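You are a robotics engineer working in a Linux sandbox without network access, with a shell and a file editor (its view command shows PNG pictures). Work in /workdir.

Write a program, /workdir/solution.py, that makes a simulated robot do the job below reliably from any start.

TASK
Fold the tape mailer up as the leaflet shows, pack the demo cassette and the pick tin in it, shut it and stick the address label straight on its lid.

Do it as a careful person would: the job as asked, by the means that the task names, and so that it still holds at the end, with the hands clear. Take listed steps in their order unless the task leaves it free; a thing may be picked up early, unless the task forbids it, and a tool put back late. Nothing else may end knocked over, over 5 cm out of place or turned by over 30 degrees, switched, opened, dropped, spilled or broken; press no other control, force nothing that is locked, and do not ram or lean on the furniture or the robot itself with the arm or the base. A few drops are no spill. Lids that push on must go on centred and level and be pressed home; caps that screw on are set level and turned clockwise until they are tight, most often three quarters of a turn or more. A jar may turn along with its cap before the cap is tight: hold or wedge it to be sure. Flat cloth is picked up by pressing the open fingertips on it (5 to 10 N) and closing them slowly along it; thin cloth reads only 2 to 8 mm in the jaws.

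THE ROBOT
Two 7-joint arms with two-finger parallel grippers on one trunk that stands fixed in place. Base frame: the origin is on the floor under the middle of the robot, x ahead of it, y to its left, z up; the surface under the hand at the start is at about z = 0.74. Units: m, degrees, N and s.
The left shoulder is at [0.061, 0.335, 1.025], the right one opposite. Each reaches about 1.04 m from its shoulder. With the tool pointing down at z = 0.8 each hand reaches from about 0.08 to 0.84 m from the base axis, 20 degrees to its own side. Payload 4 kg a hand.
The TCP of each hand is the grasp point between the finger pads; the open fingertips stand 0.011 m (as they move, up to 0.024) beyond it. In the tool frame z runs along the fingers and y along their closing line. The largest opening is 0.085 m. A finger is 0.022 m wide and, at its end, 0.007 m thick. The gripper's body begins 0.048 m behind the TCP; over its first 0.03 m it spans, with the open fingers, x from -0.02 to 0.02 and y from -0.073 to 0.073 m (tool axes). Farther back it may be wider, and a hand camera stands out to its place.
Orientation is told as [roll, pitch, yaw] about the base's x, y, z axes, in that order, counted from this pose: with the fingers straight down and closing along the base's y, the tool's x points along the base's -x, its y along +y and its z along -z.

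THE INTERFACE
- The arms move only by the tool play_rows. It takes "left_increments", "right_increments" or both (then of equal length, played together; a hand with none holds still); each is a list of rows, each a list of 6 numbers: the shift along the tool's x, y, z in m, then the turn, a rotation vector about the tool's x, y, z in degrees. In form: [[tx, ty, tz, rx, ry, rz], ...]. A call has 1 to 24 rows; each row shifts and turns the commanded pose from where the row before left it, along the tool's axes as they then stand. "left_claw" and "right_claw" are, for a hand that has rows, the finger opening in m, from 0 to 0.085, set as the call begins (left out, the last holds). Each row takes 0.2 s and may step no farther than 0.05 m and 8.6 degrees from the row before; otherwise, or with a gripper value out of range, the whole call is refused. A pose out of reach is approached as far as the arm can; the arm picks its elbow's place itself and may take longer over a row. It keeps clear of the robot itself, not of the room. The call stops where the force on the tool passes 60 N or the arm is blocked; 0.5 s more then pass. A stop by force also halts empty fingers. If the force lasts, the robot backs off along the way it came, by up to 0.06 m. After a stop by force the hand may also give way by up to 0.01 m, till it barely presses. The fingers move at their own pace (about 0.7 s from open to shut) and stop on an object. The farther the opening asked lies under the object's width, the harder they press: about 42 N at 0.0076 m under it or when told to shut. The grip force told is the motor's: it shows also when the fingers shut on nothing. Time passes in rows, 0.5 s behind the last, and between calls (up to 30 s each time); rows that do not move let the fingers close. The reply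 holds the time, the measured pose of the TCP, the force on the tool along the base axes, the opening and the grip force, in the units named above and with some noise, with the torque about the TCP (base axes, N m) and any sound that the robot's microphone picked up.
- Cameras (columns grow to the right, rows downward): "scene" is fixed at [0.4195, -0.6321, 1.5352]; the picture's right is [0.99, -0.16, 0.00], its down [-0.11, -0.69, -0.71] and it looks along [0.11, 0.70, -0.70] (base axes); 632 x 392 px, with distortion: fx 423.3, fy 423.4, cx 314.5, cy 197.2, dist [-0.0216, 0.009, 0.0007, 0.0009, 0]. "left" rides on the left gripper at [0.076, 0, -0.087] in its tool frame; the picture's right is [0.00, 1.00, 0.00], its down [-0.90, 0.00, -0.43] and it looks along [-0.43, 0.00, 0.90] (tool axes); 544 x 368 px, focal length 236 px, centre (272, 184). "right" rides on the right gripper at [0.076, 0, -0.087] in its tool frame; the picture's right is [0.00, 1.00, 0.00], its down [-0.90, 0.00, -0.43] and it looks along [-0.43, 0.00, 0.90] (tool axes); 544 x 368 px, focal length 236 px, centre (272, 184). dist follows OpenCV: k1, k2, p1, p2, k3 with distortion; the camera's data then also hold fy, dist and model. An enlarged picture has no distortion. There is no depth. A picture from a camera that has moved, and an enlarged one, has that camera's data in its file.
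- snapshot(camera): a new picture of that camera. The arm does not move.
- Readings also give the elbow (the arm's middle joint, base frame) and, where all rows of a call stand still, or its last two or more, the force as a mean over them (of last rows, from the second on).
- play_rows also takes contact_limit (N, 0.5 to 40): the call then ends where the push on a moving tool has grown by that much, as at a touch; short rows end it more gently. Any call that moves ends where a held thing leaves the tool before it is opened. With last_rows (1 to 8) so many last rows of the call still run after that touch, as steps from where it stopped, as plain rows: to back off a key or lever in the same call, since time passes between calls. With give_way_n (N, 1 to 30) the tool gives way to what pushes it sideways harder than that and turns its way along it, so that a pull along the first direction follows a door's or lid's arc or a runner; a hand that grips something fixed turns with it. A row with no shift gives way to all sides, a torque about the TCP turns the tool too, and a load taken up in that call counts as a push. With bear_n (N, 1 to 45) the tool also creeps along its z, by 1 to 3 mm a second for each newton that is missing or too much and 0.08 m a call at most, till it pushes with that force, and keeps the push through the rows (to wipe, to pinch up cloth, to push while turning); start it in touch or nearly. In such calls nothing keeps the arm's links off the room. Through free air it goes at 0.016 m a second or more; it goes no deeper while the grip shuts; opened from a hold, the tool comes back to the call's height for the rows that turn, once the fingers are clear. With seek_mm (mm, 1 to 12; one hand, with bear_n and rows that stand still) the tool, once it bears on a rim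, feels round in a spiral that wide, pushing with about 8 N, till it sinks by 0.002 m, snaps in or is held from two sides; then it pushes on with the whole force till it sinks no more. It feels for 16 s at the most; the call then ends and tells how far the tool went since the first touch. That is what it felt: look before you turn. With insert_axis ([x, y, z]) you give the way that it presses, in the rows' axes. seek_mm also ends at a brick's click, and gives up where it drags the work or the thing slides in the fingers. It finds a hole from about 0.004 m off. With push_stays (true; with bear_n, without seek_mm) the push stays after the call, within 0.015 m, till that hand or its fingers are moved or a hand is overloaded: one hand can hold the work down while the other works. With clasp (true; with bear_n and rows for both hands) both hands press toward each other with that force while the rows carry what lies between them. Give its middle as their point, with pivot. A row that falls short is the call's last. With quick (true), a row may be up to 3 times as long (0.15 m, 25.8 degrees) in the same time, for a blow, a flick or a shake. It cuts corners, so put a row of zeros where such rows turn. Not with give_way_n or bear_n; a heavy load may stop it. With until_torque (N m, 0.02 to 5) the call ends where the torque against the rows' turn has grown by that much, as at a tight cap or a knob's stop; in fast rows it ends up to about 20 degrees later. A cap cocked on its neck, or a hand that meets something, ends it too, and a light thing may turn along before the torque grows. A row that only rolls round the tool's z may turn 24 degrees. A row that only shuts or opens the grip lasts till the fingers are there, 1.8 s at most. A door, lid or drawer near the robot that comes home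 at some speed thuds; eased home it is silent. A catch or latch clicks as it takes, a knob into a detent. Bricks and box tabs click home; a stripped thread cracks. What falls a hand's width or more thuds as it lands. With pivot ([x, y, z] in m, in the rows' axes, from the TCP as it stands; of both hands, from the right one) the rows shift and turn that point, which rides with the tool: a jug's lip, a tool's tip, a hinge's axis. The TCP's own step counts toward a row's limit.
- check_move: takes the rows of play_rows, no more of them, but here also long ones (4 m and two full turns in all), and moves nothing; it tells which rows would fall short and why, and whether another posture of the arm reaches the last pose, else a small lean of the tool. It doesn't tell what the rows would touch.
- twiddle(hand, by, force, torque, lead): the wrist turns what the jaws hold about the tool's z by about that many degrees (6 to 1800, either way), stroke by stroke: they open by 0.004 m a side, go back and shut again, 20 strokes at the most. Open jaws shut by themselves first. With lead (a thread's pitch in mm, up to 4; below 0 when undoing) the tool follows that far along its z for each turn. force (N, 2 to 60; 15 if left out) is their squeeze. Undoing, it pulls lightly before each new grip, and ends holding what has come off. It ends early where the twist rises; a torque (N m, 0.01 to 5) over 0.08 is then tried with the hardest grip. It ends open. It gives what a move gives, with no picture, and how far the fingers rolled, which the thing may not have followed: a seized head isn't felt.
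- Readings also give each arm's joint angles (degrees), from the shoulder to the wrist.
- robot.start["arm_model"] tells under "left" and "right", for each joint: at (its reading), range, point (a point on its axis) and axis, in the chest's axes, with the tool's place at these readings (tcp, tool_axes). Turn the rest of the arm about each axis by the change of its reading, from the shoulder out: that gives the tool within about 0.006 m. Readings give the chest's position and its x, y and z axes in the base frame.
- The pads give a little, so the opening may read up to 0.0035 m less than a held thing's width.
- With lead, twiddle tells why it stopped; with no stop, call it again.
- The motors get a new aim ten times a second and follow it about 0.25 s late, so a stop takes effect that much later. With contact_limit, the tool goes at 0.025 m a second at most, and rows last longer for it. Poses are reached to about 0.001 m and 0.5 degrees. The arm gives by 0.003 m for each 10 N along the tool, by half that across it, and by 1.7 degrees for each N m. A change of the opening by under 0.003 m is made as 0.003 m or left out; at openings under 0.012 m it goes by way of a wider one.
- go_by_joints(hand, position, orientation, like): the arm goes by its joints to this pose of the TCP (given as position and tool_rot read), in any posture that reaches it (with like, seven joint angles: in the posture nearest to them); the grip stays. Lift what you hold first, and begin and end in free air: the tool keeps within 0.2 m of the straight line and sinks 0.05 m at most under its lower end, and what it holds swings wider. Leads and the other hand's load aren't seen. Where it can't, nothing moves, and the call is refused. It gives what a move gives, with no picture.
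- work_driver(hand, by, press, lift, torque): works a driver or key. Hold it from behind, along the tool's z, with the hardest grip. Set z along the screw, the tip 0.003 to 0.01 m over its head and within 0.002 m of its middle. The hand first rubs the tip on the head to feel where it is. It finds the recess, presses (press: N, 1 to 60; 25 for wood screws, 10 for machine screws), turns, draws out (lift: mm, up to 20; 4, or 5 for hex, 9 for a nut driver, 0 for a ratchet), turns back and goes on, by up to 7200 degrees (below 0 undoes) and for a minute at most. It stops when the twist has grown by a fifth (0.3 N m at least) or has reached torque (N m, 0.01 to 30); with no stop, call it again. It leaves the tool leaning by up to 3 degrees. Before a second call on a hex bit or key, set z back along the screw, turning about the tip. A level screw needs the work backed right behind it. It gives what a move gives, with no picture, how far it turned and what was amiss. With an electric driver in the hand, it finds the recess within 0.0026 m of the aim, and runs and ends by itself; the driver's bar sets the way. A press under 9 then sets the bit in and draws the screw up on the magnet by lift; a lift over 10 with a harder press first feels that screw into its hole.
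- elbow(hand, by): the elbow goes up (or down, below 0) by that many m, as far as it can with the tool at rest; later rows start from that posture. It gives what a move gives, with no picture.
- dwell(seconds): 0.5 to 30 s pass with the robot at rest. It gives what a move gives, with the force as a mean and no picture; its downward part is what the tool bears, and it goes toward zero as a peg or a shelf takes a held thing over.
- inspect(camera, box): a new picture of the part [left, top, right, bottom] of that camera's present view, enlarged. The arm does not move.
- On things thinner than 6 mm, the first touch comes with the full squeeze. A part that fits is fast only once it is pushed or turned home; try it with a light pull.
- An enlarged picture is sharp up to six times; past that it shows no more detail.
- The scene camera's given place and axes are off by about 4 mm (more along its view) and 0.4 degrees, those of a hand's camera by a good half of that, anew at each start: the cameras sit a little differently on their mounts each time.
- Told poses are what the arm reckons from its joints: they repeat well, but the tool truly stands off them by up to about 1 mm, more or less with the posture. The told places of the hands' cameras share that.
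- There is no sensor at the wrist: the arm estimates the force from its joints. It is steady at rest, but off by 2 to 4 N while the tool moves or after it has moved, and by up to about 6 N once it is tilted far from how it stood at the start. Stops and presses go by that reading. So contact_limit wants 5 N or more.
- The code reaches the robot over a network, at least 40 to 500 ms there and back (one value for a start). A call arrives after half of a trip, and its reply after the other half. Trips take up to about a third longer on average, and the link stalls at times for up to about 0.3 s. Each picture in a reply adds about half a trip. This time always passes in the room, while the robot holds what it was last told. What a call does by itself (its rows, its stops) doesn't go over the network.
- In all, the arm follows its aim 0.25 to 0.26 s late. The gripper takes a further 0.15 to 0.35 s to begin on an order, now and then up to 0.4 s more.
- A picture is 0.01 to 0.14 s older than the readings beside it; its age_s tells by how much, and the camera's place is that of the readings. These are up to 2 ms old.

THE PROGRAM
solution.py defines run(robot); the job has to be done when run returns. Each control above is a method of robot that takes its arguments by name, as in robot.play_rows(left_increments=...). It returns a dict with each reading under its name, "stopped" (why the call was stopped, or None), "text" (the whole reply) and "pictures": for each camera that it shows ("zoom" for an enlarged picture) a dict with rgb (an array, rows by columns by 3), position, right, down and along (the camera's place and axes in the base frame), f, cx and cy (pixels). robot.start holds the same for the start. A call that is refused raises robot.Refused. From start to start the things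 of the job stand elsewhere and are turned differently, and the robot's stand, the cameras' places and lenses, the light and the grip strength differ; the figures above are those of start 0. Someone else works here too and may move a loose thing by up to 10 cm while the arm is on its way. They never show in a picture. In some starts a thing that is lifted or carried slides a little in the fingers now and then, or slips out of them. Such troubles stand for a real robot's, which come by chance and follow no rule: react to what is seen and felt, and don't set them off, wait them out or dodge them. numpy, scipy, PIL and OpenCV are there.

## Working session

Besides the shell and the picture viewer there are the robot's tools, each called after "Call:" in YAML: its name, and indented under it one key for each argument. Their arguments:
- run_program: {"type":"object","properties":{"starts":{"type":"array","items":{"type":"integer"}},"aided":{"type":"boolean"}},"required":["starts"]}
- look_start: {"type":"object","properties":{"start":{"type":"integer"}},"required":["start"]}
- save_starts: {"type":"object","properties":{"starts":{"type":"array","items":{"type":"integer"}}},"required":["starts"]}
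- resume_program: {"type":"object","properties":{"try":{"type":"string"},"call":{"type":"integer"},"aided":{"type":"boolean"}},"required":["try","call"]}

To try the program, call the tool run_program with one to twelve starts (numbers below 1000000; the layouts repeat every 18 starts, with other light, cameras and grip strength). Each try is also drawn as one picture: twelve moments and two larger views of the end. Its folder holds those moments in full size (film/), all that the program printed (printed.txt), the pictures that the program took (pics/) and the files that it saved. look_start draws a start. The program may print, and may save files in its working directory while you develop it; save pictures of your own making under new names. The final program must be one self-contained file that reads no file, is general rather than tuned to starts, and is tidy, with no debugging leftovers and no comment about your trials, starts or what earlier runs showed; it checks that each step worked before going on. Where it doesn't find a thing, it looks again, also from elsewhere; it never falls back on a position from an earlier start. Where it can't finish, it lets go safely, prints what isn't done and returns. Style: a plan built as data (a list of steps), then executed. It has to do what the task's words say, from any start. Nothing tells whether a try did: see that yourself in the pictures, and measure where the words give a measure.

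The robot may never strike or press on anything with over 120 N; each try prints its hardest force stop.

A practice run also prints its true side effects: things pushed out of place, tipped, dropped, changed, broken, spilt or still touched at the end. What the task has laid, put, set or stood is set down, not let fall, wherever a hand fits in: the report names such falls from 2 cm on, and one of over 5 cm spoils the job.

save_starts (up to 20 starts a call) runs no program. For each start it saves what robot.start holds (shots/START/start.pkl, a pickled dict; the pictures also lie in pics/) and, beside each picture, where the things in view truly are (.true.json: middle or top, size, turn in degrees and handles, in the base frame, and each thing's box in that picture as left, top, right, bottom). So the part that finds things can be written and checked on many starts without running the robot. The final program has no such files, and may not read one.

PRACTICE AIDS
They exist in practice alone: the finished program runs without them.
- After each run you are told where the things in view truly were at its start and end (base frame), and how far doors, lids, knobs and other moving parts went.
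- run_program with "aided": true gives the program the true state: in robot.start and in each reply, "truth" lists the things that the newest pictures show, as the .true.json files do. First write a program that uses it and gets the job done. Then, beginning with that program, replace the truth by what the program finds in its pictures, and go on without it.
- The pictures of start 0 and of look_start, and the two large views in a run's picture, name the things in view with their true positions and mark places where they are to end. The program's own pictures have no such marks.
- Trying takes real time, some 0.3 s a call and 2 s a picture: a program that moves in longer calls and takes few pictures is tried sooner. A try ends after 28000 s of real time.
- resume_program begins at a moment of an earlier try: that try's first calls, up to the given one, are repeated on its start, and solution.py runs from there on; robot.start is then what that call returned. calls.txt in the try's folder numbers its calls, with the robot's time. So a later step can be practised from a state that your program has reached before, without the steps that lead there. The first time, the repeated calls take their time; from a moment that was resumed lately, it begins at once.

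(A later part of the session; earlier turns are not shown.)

```bash
cd /workdir; cat src/p2_vision.py; cat src/t1.py
```

```text
# --------------------------------------------------------------------------------------- vision

def sample(image, pixels):
    """The image's values at pixels (column, row); 0 outside it."""
    flat = pixels.reshape(-1, 2)
    values = ndimage.map_coordinates(image, [flat[:, 1], flat[:, 0]], order=1, mode='constant', output=np.float32)
    return values.reshape(pixels.shape[:-1])


def table_tint(picture):
    """The table's colour (logs of red and green over blue): the bluest large part of a view from above."""
    rgb = cv2.blur(picture['rgb'], (5, 5))[:220].reshape(-1, 3) + 2.0
    logs = np.log(rgb[rgb.mean(axis=1) > 80])
    tints = logs[:, :2] - logs[:, 2:]
    low, high = np.percentile(tints[:, 0], [10, 30])
    return np.median(tints[(tints[:, 0] >= low) & (tints[:, 0] <= high)], axis=0)


class View:
    """One picture of a hand's camera, with its colours told against the table's."""

    def __init__(self, hand, picture, tint, mount, hidden_by):
        self.hand, self.mount = hand, mount
        self.centre = np.array(picture['position']) * 1000
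        self.axes = np.array([picture['right'], picture['down'], picture['along']])
        self.focal, self.middle = picture['f'], np.array([picture['cx'], picture['cy']]) - 0.5
        self.size = picture['rgb'].shape[:2]
        rgb = cv2.GaussianBlur(picture['rgb'].astype(np.float32), (0, 0), 0.6) + 2
        red, green, blue = np.moveaxis(rgb / np.exp([*tint, 0]).astype(np.float32), 2, 0)
        self.warm = np.log(red / blue) / 0.6           # 0 on the table, 1 on card and wood
        self.orange = np.log(red / green) / 0.27       # 1 on card and wood, 2 on the tin
        robot = ndimage.binary_dilation(self.silhouette(hidden_by), iterations=4)
        self.seen = (~robot & (red > 32)).astype(np.float32)
        greyish = (np.abs(self.warm) < 0.2) & (self.seen > 0)
        usual = np.median(blue[greyish]) if greyish.any() else 160
        self.pale = blue / usual                       # 1 on the table, over 1.2 on white paper
        self.excess = (red - blue) / usual             # 0 on the table, whatever its shade
        self.card = np.clip((self.warm - 0.55) / 0.2, -1, 1) * self.seen

    def in_camera(self, points, mount=None):
        mount = self.mount if mount is None else mount
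        local = (points - self.centre) @ self.axes.T - mount[:3]
        return local + np.cross(local, np.radians(mount[3:]))

    def project(self, points, mount=None):
        local = self.in_camera(points, mount)
        return self.middle + self.focal * local[..., :2] / np.maximum(local[..., 2:], 5)

    def silhouette(self, pieces, scale=1):
        mask = np.zeros([int(n * scale) for n in self.size], np.uint8)
        for piece in pieces:
            piece = piece[self.in_camera(piece)[:, 2] > 15]
            if len(piece) > 2:
                pixels = ((self.project(piece) + 0.5) * scale - 0.5) * 8
                cv2.fillConvexPoly(mask, cv2.convexHull(np.round(pixels).astype(np.int32)), 1, shift=3)
        return mask

    def ignore(self, pieces):
        keep = ~ndimage.binary_dilation(self.silhouette(pieces), iterations=2)
        self.seen, self.card = self.seen * keep, self.card * keep


def looks_like_card(view):
    return view.card


def looks_like_table(view):
    grey = (np.abs(view.warm) < 0.2) & (np.abs(view.orange) < 0.45) & (view.pale > 0.6) & (view.pale < 1.28)
    return ndimage.binary_opening(grey & (view.seen > 0), iterations=2).astype(np.float32)


def looks_orange(view):
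    return np.clip((view.orange - 1.3) / 0.2, -1, 1) * view.seen


def looks_pale(view):
    return np.clip((view.pale - 1.12) / 0.08, -1, 1) * view.seen


def from_above(views, images, xs, ys, z):
    """Each view's image laid on the level grid xs by ys at height z."""
    grid = np.stack(np.meshgrid(xs, ys, [z], indexing='ij'), axis=-1)[:, :, 0]
    return np.array([sample(image, view.project(grid)) for view, image in zip(views, images)])


def find_flat(views, looks, outlines, heights, area, cell, yaws):
    """The best place for a flat shape that looks so while its surroundings do not: (frame, contrast)."""
    radius = int(max(np.linalg.norm(outline, axis=1).max() for outline in outlines) / cell) + 5
    xs, ys = (np.arange(low - radius * cell, high + (radius + 1) * cell, cell) for low, high in area)
    templates = []
    for yaw in yaws:
        inside = np.zeros((2 * radius + 1,) * 2, np.uint8)
        for outline in outlines:
            corners = outline @ Frame(0, 0, 0, yaw).axes[:2, :2].T / cell + radius
            cv2.fillConvexPoly(inside, np.round(corners[:, ::-1] * 8).astype(np.int32), 1, shift=3)
        ring = ndimage.binary_dilation(inside, iterations=4) & (inside == 0)
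        templates.append((inside / inside.sum() - ring / ring.sum()).astype(np.float32) / 2)
    images, best = [looks(view) for view in views], (None, -np.inf)
    for z in heights:
        seen = from_above(views, [view.seen for view in views], xs, ys, z).sum(axis=0)
        evidence = from_above(views, images, xs, ys, z).sum(axis=0) / np.maximum(seen, 1)
        for yaw, template in zip(yaws, templates):
            _, contrast, _, (j, i) = cv2.minMaxLoc(cv2.matchTemplate(evidence, template, cv2.TM_CCORR))
            if contrast > best[1]:
                best = (Frame(xs[i + radius], ys[j + radius], z, yaw), contrast)
    return best


def fit_top(views, looks, size, frame, slack=3.0):
    """Settle a rectangle of this size on the edges of what looks so: (frame, contrast)."""
    images = [cv2.GaussianBlur(looks(view), (0, 0), 0.8) for view in views]
    points, ways = along_outline(rectangle(*size), 2.5)
    out = ways[:, ::-1] * (1, -1)
    bands = np.pad([points + out * d for d in (-3.5, -1.5, 1.5, 3.5)], ((0, 0), (0, 0), (0, 1)))

    def contrast(values):
        world = Frame(*values).points(bands)
        steps = [sample(image, view.project(world)) for view, image in zip(views, images)]
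        seen = sum(sample(view.seen, view.project(world)).mean() for view in views)
        return sum(step[:2].mean() - step[2:].mean() for step in steps) / (2 * max(seen, 0.7))

    start = np.array([*frame.origin, frame.yaw])
    found = optimize.minimize(lambda v: 0.01 * ((v[2] - start[2]) / slack) ** 2 - contrast(v), start, method='Nelder-Mead',
                              options={'initial_simplex': start + np.vstack([np.zeros(4), 3 * np.eye(4)]), 'xatol': 0.1})
    return Frame(*found.x), contrast(found.x)


def unpack(values):
    return Frame(*values[:4]), dict(zip(HINGES, values[4:]))


def pack(frame, folds):
    return np.array([*frame.origin, frame.yaw, *(folds[name] for name in HINGES)], float)


def cover_card(views, values, options):
    """Try each option (places in values, changes to them) and keep what covers most card and least else."""
    images = [cv2.resize(view.card, None, fx=0.5, fy=0.5, interpolation=cv2.INTER_AREA) for view in views]

    def cover(trial):
        pieces = mailer_pieces(*unpack(trial))
        return sum(image[view.silhouette(pieces, 0.5) > 0].sum() for view, image in zip(views, images))

    for places, changes in options:
        trials = [values.copy() for _ in changes]
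        for trial, change in zip(trials, changes):
            trial[places] += change
        values = max(trials, key=lambda trial: cover(trial) - 0.3 * np.abs(trial - values).sum())
    return values


def match_edges(view, values, window):
    """Pair the model's outline with the card's edges: (rim points, their faces, normals, edge pixels, tried)."""
    frame, folds = unpack(values)
    points, ways, normals = mailer_rims(frame, folds)
    pixels = view.project(points)
    across = (view.project(points + ways) - pixels)[:, ::-1] * (1, -1)
    across /= np.linalg.norm(across, axis=1, keepdims=True) + 1e-9
    mask = view.silhouette(mailer_pieces(frame, folds), 4)

    def covered(at):
        return sample(mask, (at + 0.5) * 4 - 0.5) > 0.5

    across *= np.where(covered(pixels + 3.5 * across), -1, 1)[:, None]
    faces = np.sign(np.sum((view.project(points + normals) - pixels) * across, axis=1)) * CARD / 2
    pixels = view.project(points + normals * faces[:, None])
    outer = ~covered(pixels + 0.5 * across) & ~covered(pixels + 4 * across) & covered(pixels - 3.5 * across)
    outer &= (sample(view.seen, pixels + 3 * across) > 0.9) & (sample(view.seen, pixels - 3 * across) > 0.9)
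    chosen = np.flatnonzero(outer)
    offsets = np.arange(-window - 3, window + 3.1, 0.5)
    lines = pixels[chosen, None] + offsets[:, None] * across[chosen, None]
    warm, excess, seen = (sample(image, lines) for image in (view.warm, view.excess, view.seen))
    inside, outside = warm[:, :-12], warm[:, 12:]
    edge = (inside > 0.7) & (outside < 0.4) & (warm[:, 6:-6] >= 0.5) & (warm[:, 7:-5] < 0.5)
    edge &= (seen[:, :-12] > 0.9) & (seen[:, 12:] > 0.9)
    nearest = np.argmin(np.where(edge, np.abs(offsets[6:-6]), np.inf), axis=1)
    rows = np.flatnonzero(edge.any(axis=1))
    span = nearest[rows, None] + np.arange(13)
    ramp = excess[rows[:, None], span]
    ramp = np.clip((ramp - ramp[:, -1:]) / np.maximum(ramp[:, :1] - ramp[:, -1:], 0.02), 0, 1)
    found = offsets[span[:, 0]] + 0.5 * (ramp.sum(axis=1) - 0.5)
    chosen, tried = chosen[rows], len(chosen)
    return chosen, faces[chosen], across[chosen], pixels[chosen] + found[:, None] * across[chosen], tried


def fit_mailer(views, values, spread, mounts=None):
    """Fit the model to the card's edges. Each value is held near its start by its spread; with
    mounts, the cameras' seats are fitted too. Gives the values, their doubt, and how many edges agree."""
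    n, hands = len(values), list(mounts or ())
    start = np.concatenate([values] + [np.zeros(6) for _ in hands] + [np.zeros(len(views))])
    spread = np.concatenate([spread] + [[2.5] * 3 + [0.3] * 3 for _ in hands] + [np.full(len(views), 0.15)])
    now = start.copy()

    def misfit(trial, matches):
        points, _, normals = mailer_rims(*unpack(trial[:n]))
        parts = []
        for view, swell, (chosen, faces, across, edges, _) in zip(views, trial[-len(views):], matches):
            mount = trial[n + 6 * hands.index(view.hand):][:6] if hands else None
            pixels = view.project(points[chosen] + normals[chosen] * faces[:, None], mount)
            parts.append(np.sum((pixels - edges) * across, axis=1) + swell)
        return np.concatenate(parts)

    for window in (12, 8, 5, 3, 3):
        matches = [match_edges(view, now[:n], window) for view in views]
        errors = misfit(now, matches)
        slopes = np.column_stack([misfit(now + step, matches) - errors for step in np.eye(len(now)) * 0.05]) / 0.05
        change = np.zeros(len(now))
        for _ in range(6):
            weights = 0.3 / (1 + ((errors + slopes @ change) / (window / 4)) ** 2) ** 2
            normal = slopes.T @ (slopes * weights[:, None]) + np.diag(spread ** -2.0)
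            change = -np.linalg.solve(normal, slopes.T @ (weights * errors) + (now - start) / spread ** 2)
        now += change
        for k, hand in enumerate(hands):
            mounts[hand][:] = now[n + 6 * k:][:6]
    agreeing = int(np.sum(np.abs(misfit(now, matches)) < 1.2))
    return now[:n], np.sqrt(np.diag(np.linalg.inv(normal)))[:n], agreeing / max(sum(match[-1] for match in matches), 1)


import pickle,json,time,sys
exec(open('p1_base.py').read()+open('p2_vision.py').read())
np.set_printoptions(precision=2,suppress=True)
R0=np.diag([-1.,1,-1])
def things(i):
    th={}
    for c in ['scene','left','right']:
        for t in json.load(open(f'../shots/{i}/pics/000_{c}.true.json'))['things']: th[t['name']]=t
    return th
for i in range(36):
    S=pickle.load(open(f'../shots/{i}/start.pkl','rb')); th=things(i); t0=time.time()
    pcs=[p@(Rotation.from_euler('xyz',S[h+'_tool_rot'],degrees=True).as_matrix()@R0).T+np.array(S[h+'_position'])*1000 for h in SIDE for p in hand_pieces(85)]
    mounts={h:np.zeros(6) for h in SIDE}
    V=[View(h,S['pictures'][h],table_tint(S['pictures'][h]),mounts[h],pcs) for h in SIDE]
    f,c=find_flat(V,looks_like_card,[p.outline for p in PANELS.values()],[742],((350,800),(-350,450)),5,range(0,360,4))
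    v,d,q=fit_mailer(V,pack(Frame(*f.origin[:2],740,f.yaw),dict.fromkeys(HINGES,0)),np.r_[20,20,3,10,[.3]*len(HINGES)],mounts)
    m=th['tape mailer']; out=[i,'%.2f'%c,v[:3]-np.r_[np.array(m['centre'][:2])*1000,740],'%.1f'%wrap(v[3]-m['yaw']),d[:4],'%.2f'%q]
    for n,looks,size,z in(('pick tin',looks_orange,(58,40),760),('demo cassette',looks_pale,(109,17),821),('address label',looks_pale,(80,56),816)):
        f,c=find_flat(V,looks,[rectangle(*size)],[z],((300,850),(-550,600)),3,range(0,180,6)); f,c2=fit_top(V,looks,size,f)
        if n in th: out+=['|',n[-4:],'%.2f %.2f'%(c,c2),np.round(f.origin-np.r_[np.array(th[n]['centre'][:2])*1000,z]),round(wrap(2*(f.yaw-th[n]['yaw']))/2)]
    print(*out,'%.1fs'%(time.time()-t0))
```

```bash
cd /workdir/dev; cat xlib.py
```

```text
import numpy as np, cv2, time
from PIL import Image
from scipy.spatial.transform import Rotation as Rot
_log=open('log.txt','w'); _T0=time.time()
def print(*a): _log.write(' '.join(str(x) for x in a)+'\n'); _log.flush()
R0=np.diag([-1.,1.,-1.])
def unit(v):
    v=np.asarray(v,float); return v/np.linalg.norm(v)
def rot(axis,deg): return Rot.from_rotvec(unit(axis)*np.radians(deg)).as_matrix()
def Rz(a): return rot([0,0,1],a)
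def frame(z,x):
    z=unit(z); x=unit(np.asarray(x,float)-z*np.dot(x,z)); return np.column_stack([x,np.cross(z,x),z])
def tipz(gap):
    g=np.clip(gap,0,0.085)
    return float(np.interp(g,[0,.02,.04,.06,.075,.085],[.024,.0235,.0218,.0185,.0145,.011]))
class Bot:
    def __init__(s,robot):
        s.r=robot; s.last=robot.start; s.cmd={}; s.n=0; s.truth={}; s.fresh={}
        s.read(robot.start); s.sc=robot.start.get('pictures',{}).get('scene')
        if s.sc is None: s.sc=s.snap('scene')
        if 'left_position' not in robot.start: s.read(robot.dwell(seconds=.5))
        for h in ('left','right'): s.sync(h)
    def read(s,rep):
        if 'left_position' in rep: s.last=rep
        if 'click' in rep.get('text',''): s.heard=True
        for t in rep.get('truth',[]) or []:
            s.truth[t['name']]=t
            if rep.get('pictures'): s.fresh[t['name']]=t
        return rep
    def pose(s,h):
        return np.array(s.last[h+'_position'],float), Rot.from_euler('xyz',s.last[h+'_tool_rot'],degrees=True).as_matrix()@R0
    def sync(s,h): s.cmd[h]=s.pose(h)
    def st(s,tag='',q=False):
        L=s.last
        print(tag,'t=%.0f/%.0f'%(L['time_s'],time.time()-_T0),*['| %s %s F%s g%.1f'%(h[0],np.round(s.B.loc(*s.pose(h),L[h+'_finger_gap']),1) if hasattr(s,'B') else L[h+'_position'],L[h+'_force'],L[h+'_finger_gap']*1000)+(' q%s'%[round(a) for a in L[h+'_joint angles']] if q else '') for h in('left','right')])
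    def move(s,left=None,right=None,v=0.03,w=8,lc=None,rc=None,depth=0,**kw):
        """left/right: lists of (p,R), equal length"""
        paths={h:(p if isinstance(p,list) else [p]) for h,p in(('left',left),('right',right)) if p is not None}
        if depth==0 and hasattr(s,'keep'): s.keep={h:P for h,P in s.keep.items() if h not in paths or paths[h][-1] is P}
        n=len(next(iter(paths.values()))); rows={h:[] for h in paths}; poses={h:[] for h in paths}
        cur={h:s.cmd[h] for h in paths}
        for i in range(n):
            k=1
            for h in paths:
                p,R=paths[h][i]
                k=max(k,int(np.ceil(max(np.linalg.norm(p-cur[h][0])/v,np.degrees(Rot.from_matrix(cur[h][1].T@R).magnitude())/w)-1e-6)))
            for h in paths:
                p0,Ra=cur[h]; p,R=paths[h][i]; rv=Rot.from_matrix(Ra.T@R).as_rotvec(); pp,Rp=p0,Ra
                for j in range(1,k+1):
                    pj=p0+(p-p0)*j/k; Rj=Ra@Rot.from_rotvec(rv*j/k).as_matrix()
                    rows[h].append([*map(float,Rp.T@(pj-pp)),*map(float,np.degrees(rv/k))]); poses[h].append((pj,Rj)); pp,Rp=pj,Rj
                cur[h]=(np.array(p,float),R)
        N=len(next(iter(rows.values())))
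        for a in range(0,N,24):
            args={h+'_increments':rows[h][a:a+24] for h in rows}
            if lc is not None: args['left_claw']=lc
            if rc is not None: args['right_claw']=rc
            rep=s.read(s.r.play_rows(**args,**kw))
            for h in rows: s.cmd[h]=poses[h][min(a+24,N)-1]
            for l in rep['text'].split('\n'):
                if not l.startswith(('stops so far','time_s','left_','right_','chest','left joints','right joints')): print('TEXT',l[:200])
            if 'out of reach' in rep['text']: s.st('SHORT',q=1); raise Exception('short')
            if rep['stopped'] or 'bear_n' in kw:
                if rep['stopped'] and 'passed its limit' in rep['stopped']: raise Exception('force')
                if rep['stopped'] and 'held thing' in rep['stopped'] and depth<3:
                    k=a+int(rep['stopped'].split('row ')[1].split()[0])-1
                    for h in rows: s.sync(h)
                    for h,P in getattr(s,'keep',{}).items():
                        if h not in rows: s.sync(h); s.move(**{h:P},v=.008)
                    return s.move(**{h:poses[h][min(k,N-1):] for h in rows},v=min(v*1.3,.048),w=max(w,8.5),lc=lc,rc=rc,depth=depth+1,**kw)
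                for h in rows: s.sync(h)
                if rep['stopped']: break
        for h in rows:
            if np.linalg.norm(s.last[h+'_force'])<4 and np.linalg.norm(s.pose(h)[0]-s.cmd[h][0])>.005: print('RESYNC',h,s.pose(h)[0]-s.cmd[h][0]); s.sync(h)
        return rep
    def go(s,h,path,claw=None,**kw):
        return s.move(**{h:path,h[0]+'c':claw},**kw)
    def check(s,h,path,tag=''):
        p0,Ra=s.cmd[h]; rows=[]
        for p,R in path: rows.append([*map(float,Ra.T@(p-p0)),*map(float,np.degrees(Rot.from_matrix(Ra.T@R).as_rotvec()))]); p0,Ra=p,R
        t=s.r.check_move(**{h+'_increments':rows})['text']; print('CHECK',tag,t[:250].replace('\n',' | '))
    def claw(s,h,g):
        return s.read(s.r.play_rows(**{h+'_increments':[[0]*6],h+'_claw':g}))
    def snap(s,cam,name=None):
        p=s.read(s.r.snapshot(camera=cam))['pictures'][cam]
        if name: Image.fromarray(p['rgb']).save(name+'.png')
        return p
    def zoom(s,cam,centre,radius,name=None):
        p=s.sc if cam=='scene' else s.snap(cam)
        d=np.asarray(centre)-p['position']; z=d@p['along']; u=p['cx']+p['f']*(d@p['right'])/z; v=p['cy']+p['f']*(d@p['down'])/z; r=radius*p['f']/z
        H,W=p['rgb'].shape[:2]
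        box=[int(max(0,u-r*1.5)),int(max(0,v-r)),int(min(W,u+r*1.5)),int(min(H,v+r))]
        q=s.read(s.r.inspect(camera=cam,box=box))['pictures']['zoom']
        if name: Image.fromarray(q['rgb']).save(name+'.png')
        return q
    def angles(s,tag=''):
        print(tag,' '.join('%s=%.0f'%(n[12:].replace('right ','+').replace('left ','-').replace(' wall','').replace(' ',''),t['now']) for n,t in sorted(s.fresh.items()) if 'now' in t and abs(t['now'])>1.4), s.fresh.get('tape mailer',{}).get('centre'),s.fresh.get('tape mailer',{}).get('yaw')); s.fresh={}
class Box:
    def __init__(s,c,yaw,z=0.74): s.o=np.array([c[0],c[1],z]); s.R=Rz(yaw)
    def P(s,x,y,z): return s.o+s.R@np.array([x,y,z])/1000
    def loc(s,p,R,gap=0): return s.R.T@(p+R[:,2]*tipz(gap)-s.o)*1000
    def tip(s,xyz,zdir,xdir,gap=0.0,off=(0,0,0)):
        R=s.R@frame(zdir,xdir)
        return s.P(*xyz)-R@(np.array([0,0,tipz(gap)])+np.array(off)/1000),R
class Kin:
    def __init__(s,m,chest=(0,0,1.0247)):
        s.at=np.array(m['at']); s.rng=np.array(m['range']); s.pt=np.array(m['point'])+chest; s.ax=np.array([unit(a) for a in m['axis']])
        s.tcp=np.array(m['tcp'])+chest; s.R=Rot.from_matrix(np.array(m['tool_axes']).T).as_matrix()
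    def fk(s,q):
        Rs=Rot.from_rotvec(s.ax*np.radians(q-s.at)[:,None]).as_matrix()
        R=np.eye(3); t=np.zeros(3); P=[];A=[]
        for i in range(7):
            P.append(R@s.pt[i]+t); A.append(R@s.ax[i])
            t=t+R@(s.pt[i]-Rs[i]@s.pt[i]); R=R@Rs[i]
        return R@s.tcp+t,R@s.R,np.array(P),np.array(A)
    def ik(s,p,R,q0,centre=0.0,it=60):
        q=np.array(q0,float); mid=s.rng.mean(1); half=(s.rng[:,1]-s.rng[:,0])/2
        for i in range(it):
            pc,Rc,P,A=s.fk(q)
            e=np.r_[p-pc,.3*Rot.from_matrix(R@Rc.T).as_rotvec()]
            if np.abs(e).max()<1e-4 and (centre==0 or i>25): break
            J=np.vstack([np.cross(A,pc-P).T,.3*A.T]); Ji=J.T@np.linalg.inv(J@J.T+1e-4*np.eye(6))
            dq=Ji@e
            if centre and i<it-10: dq+=(np.eye(7)-Ji@J)@(-centre*((q-mid)/half)**5)
            dq*=min(1,.3/max(np.abs(dq).max(),1e-9))
            q=np.clip(q+np.degrees(dq),s.rng[:,0],s.rng[:,1])
        return q,np.abs(e).max()
HOME={'left':[0,30,0,80,0,70,0],'right':[0,30,0,80,0,70,0]}
def eul(R): return [float(a) for a in Rot.from_matrix(R@R0.T).as_euler('xyz',degrees=True)]
def jgo(b,h,pose,like=None):
    kw={} if like is None else {'like':[float(a) for a in like]}
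    b.read(b.r.go_by_joints(hand=h,position=[float(a) for a in pose[0]],orientation=eul(pose[1]),**kw)); b.sync(h); b.go(h,pose)
np.set_printoptions(suppress=True)
def about(pose,point,axis,deg):
    Q=rot(axis,deg); return point+Q@(pose[0]-point),Q@pose[1]
def err(b,h): return np.round(b.B.R.T@(b.pose(h)[0]-b.cmd[h][0])*1000,1)
def cs(t): return np.cos(np.radians(t))
def sn(t): return np.sin(np.radians(t))
```

```bash
cd /workdir/dev; cat st.py; echo ------; cat e14.py
```

```text
SIDE={'left':1,'right':-1}; OTHER={'left':'right','right':'left'}
DOWN=np.diag([1.,-1.,-1.])
def lean(x=0,y=0): return unit([np.tan(np.radians(x)),np.tan(np.radians(y)),1])
def tool(B,point,up,cam,gap=0.0,finger=None):
    R=B.R@frame(-np.asarray(up,float),cam); p=B.P(*point)-R[:,2]*tipz(gap)
    if finger is not None: p=p-R[:,1]*np.sign(R[:,1]@(B.R@finger))*gap/2
    return p,R
def upright(p,az): return np.array(p,float),Rz(az)@DOWN
def locate(b):
    b.snap('scene'); m=b.truth['tape mailer']; b.B=Box(m['centre'],m['yaw']); b.angles('loc'); return b.B
def look(b,n,c=(0,20,40),r=.16): b.zoom('scene',b.B.P(*c),r,n); b.angles(n)
def e(b,h,t=''): print('  ',t,h,'err',err(b,h),'F',np.round(b.B.R.T@b.last[h+'_force'],1),'gap %.1f'%(b.last[h+'_finger_gap']*1000),'t=%.0f'%b.last['time_s'],b.last['text'][b.last['text'].find('sound'):][:60] if 'sound' in b.last['text'] else '')
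def unwind(b,az):
    paths={}
    for h in SIDE:
        a0=-SIDE[h]*180*np.sign(b.last[h+'_joint angles'][6]); p0=b.cmd[h][0]; p1=np.array([.45,SIDE[h]*.33,1.0])
        paths[h]=[upright(p0+(p1-p0)*k/4,a0+(az[h]-a0)*k/4) for k in range(1,5)]
    b.move(**paths,v=.045,w=8.5); b.st('unwound',q=1)
def drag(b,h,path,az0):
    x,y,a0=path[0]; z=.7425+tipz(.085)
    b.go(h,[upright([x,y,.85],az0),upright([x,y,z+.012],az0)],v=.045,claw=.085)
    b.go(h,upright([x,y,z-.007],az0),v=.008); e(b,h,'press')
    b.go(h,[upright([x,y,z-.007],az0+a-a0) for x,y,a in path[1:]],v=.015,w=6); e(b,h,'dragged')
    x,y,a=path[-1]
    b.go(h,[upright([x,y,z+.01],az0+a-a0)],v=.01)
def arc(hinge,r,t): return np.array([hinge[0]+r*cs(t),hinge[1]+r*sn(t)])
Z=np.array([0,0,1.])
SH={'left':np.array([.061,.335,1.025]),'right':np.array([.061,-.335,1.025])}
def v3(a): return np.array([*a,0.][:3],float)
def tilted(u,t): return unit(v3(u))*sn(t)+Z*cs(t)
def touch(B,point,n,up,cam):
    R=frame(-np.asarray(up,float),cam); n=np.asarray(n,float)
    return tool(B,v3(point)+n*(11*abs(n@R[:,0])+6.5*abs(n@R[:,1])),up,cam)
def holder(B,h,xy,up,cam,depth=13):
    """poses: high, just above, pressed"""
    P=lambda z: touch(B,(*xy,z),Z,up,cam)
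    p,R=P(2.5-depth); d=SH[h]-p; d[2]=0
    return P(90),P(10),(p+unit(d)*.00045*depth,R)
class Flap:
    def __init__(s,B,hinge,u,L,cam): s.B,s.H,s.u,s.L,s.cam=B,v3(hinge),v3(u),L,cam
    def jaw(s,a,z,t,g): return tool(s.B,s.H+s.u*a+Z*z,tilted(s.u,t),s.cam,g,s.u)
    def tip(s,a,z,t): return tool(s.B,s.H+s.u*a+Z*z,tilted(s.u,t),s.cam)
    def across(s,b,h): return (s.B.R.T@(b.pose(h)[0]-b.cmd[h][0]))@s.u*1000
def lift(b,h,F,hold,upto=70,g=.04,t=8):
    o=OTHER[h]; L=F.L
    b.move(**{h:[F.jaw(L+7,90,t,g),F.jaw(L+7,9,t,g)],o:list(hold[:2]),h[0]+'c':g,o[0]+'c':0},v=.045); 
    b.move(**{h:F.jaw(L+7,-.7,t,g),o:hold[2]},v=.006); e(b,o,'hold'); e(b,h,'down')
    b.go(h,F.jaw(L-5,-.7,t,g),v=.003); e(b,h,'in')
    d=F.across(b,h); shift=float(np.clip(d-3.7,-3,3))
    path=[]
    for a in [2,4,7,10,14,18,24,30]+list(range(40,upto+1,10)):
        i=np.interp(a,[0,30,60],[5,4,1.5]); dz=np.interp(a,[30,90],[3,5])
        path.append(F.jaw(shift+L*cs(a)-i-(dz-3)*sn(t),2.3+L*sn(a)-dz,t,g))
    b.go(h,path); e(b,h,'lifted')
def overfold(b,h,F,upto,t=15,g=.04,rest=30):
    L=F.L; r=L-13
    b.go(h,[F.jaw(L+14,L*sn(rest)+6,8,g),F.jaw(L+14,L*sn(rest)+32,8,g)],v=.03)
    b.go(h,[F.tip(L+22,L*sn(rest)+32,t),F.tip(L+22,L*sn(rest)+32,t),F.tip(L+22,L*sn(rest)+25,t),F.tip(L+20,13,t)],claw=0,v=.02)
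    def A(a): return touch(F.B,F.H+F.u*r*cs(a)+Z*(1.2+r*sn(a)),F.u*sn(a)-Z*cs(a),tilted(F.u,t),F.cam) if a>=90 else F.tip(r*cs(a)+10,r*sn(a),t)
    angles=[*range(35,upto,12),upto]
    b.go(h,[A(a) for a in angles]); e(b,h,'over')
    return [A(a) for a in angles[::-2] if a>70]+[F.tip(28,r+4,t),F.tip(28,L+20,t)]
def unhold(b,h,hold,path=()):
    path=list(path); n=max(2,len(path))
    b.move(**{h:[hold[1]]+[hold[0]]*(n-1),**({OTHER[h]:path} if path else {})},v=.045)
def away(B,h,y=0): return tool(B,(SIDE[h]*170,y,170),lean(SIDE[h]*20,0),[0,-1,0])
------
def run(robot):
    b=Bot(robot); B=locate(b); h='left'; o='right'; s=SIDE[h]
    side=B.R.T@[0,-s,0]
    F=Flap(B,(s*0+24,-49),(0,-1),55.5,[-s,0,0])
    d=unit(np.array([0,1,0])+1.5*side); hold=holder(B,o,(20,32),tilted(d,35),[0,1,0] if 0 else np.cross(Z,d)*s)
    lift(b,h,F,hold); look(b,'a',(0,-40,20),.12)
    back=overfold(b,h,F,145); look(b,'b',(0,-40,20),.12)
    b.go(h,back); look(b,'c',(0,-40,20),.12)
    B=locate(b)
    def G(B,z): return tool(B,(24,-49-5,z),Z,[-s,0,0],.0)
    def G2(B,z): return tool(B,(24,-49,z),Z,[-s,0,0],.0)
    b.go(h,[G(B,75),G(B,75),G(B,75),G(B,24)],claw=.045,v=.02)
    b.go(h,[G2(B,24)]*3,claw=0); e(b,h,'pinch')
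    b.go(o,[hold[1],hold[0],upright([.45,-.3,.95],0)],v=.045)
    m=b.truth['tape mailer']; p0=np.array([*m['centre'][:2],m['yaw']]); p1=np.array([.53,.04,90])
    b.go(h,[G2(Box(q[:2],q[2]),24.5) for q in np.linspace(p0,p1,9)[1:]],w=8,v=.02); e(b,h,'carried'); b.st(q=1)
    b.go(h,[G2(Box(p1[:2],90),24)]*3,claw=.04); b.go(h,G2(Box(p1[:2],90),100)); B=locate(b); look(b,'d',r=.25)
```

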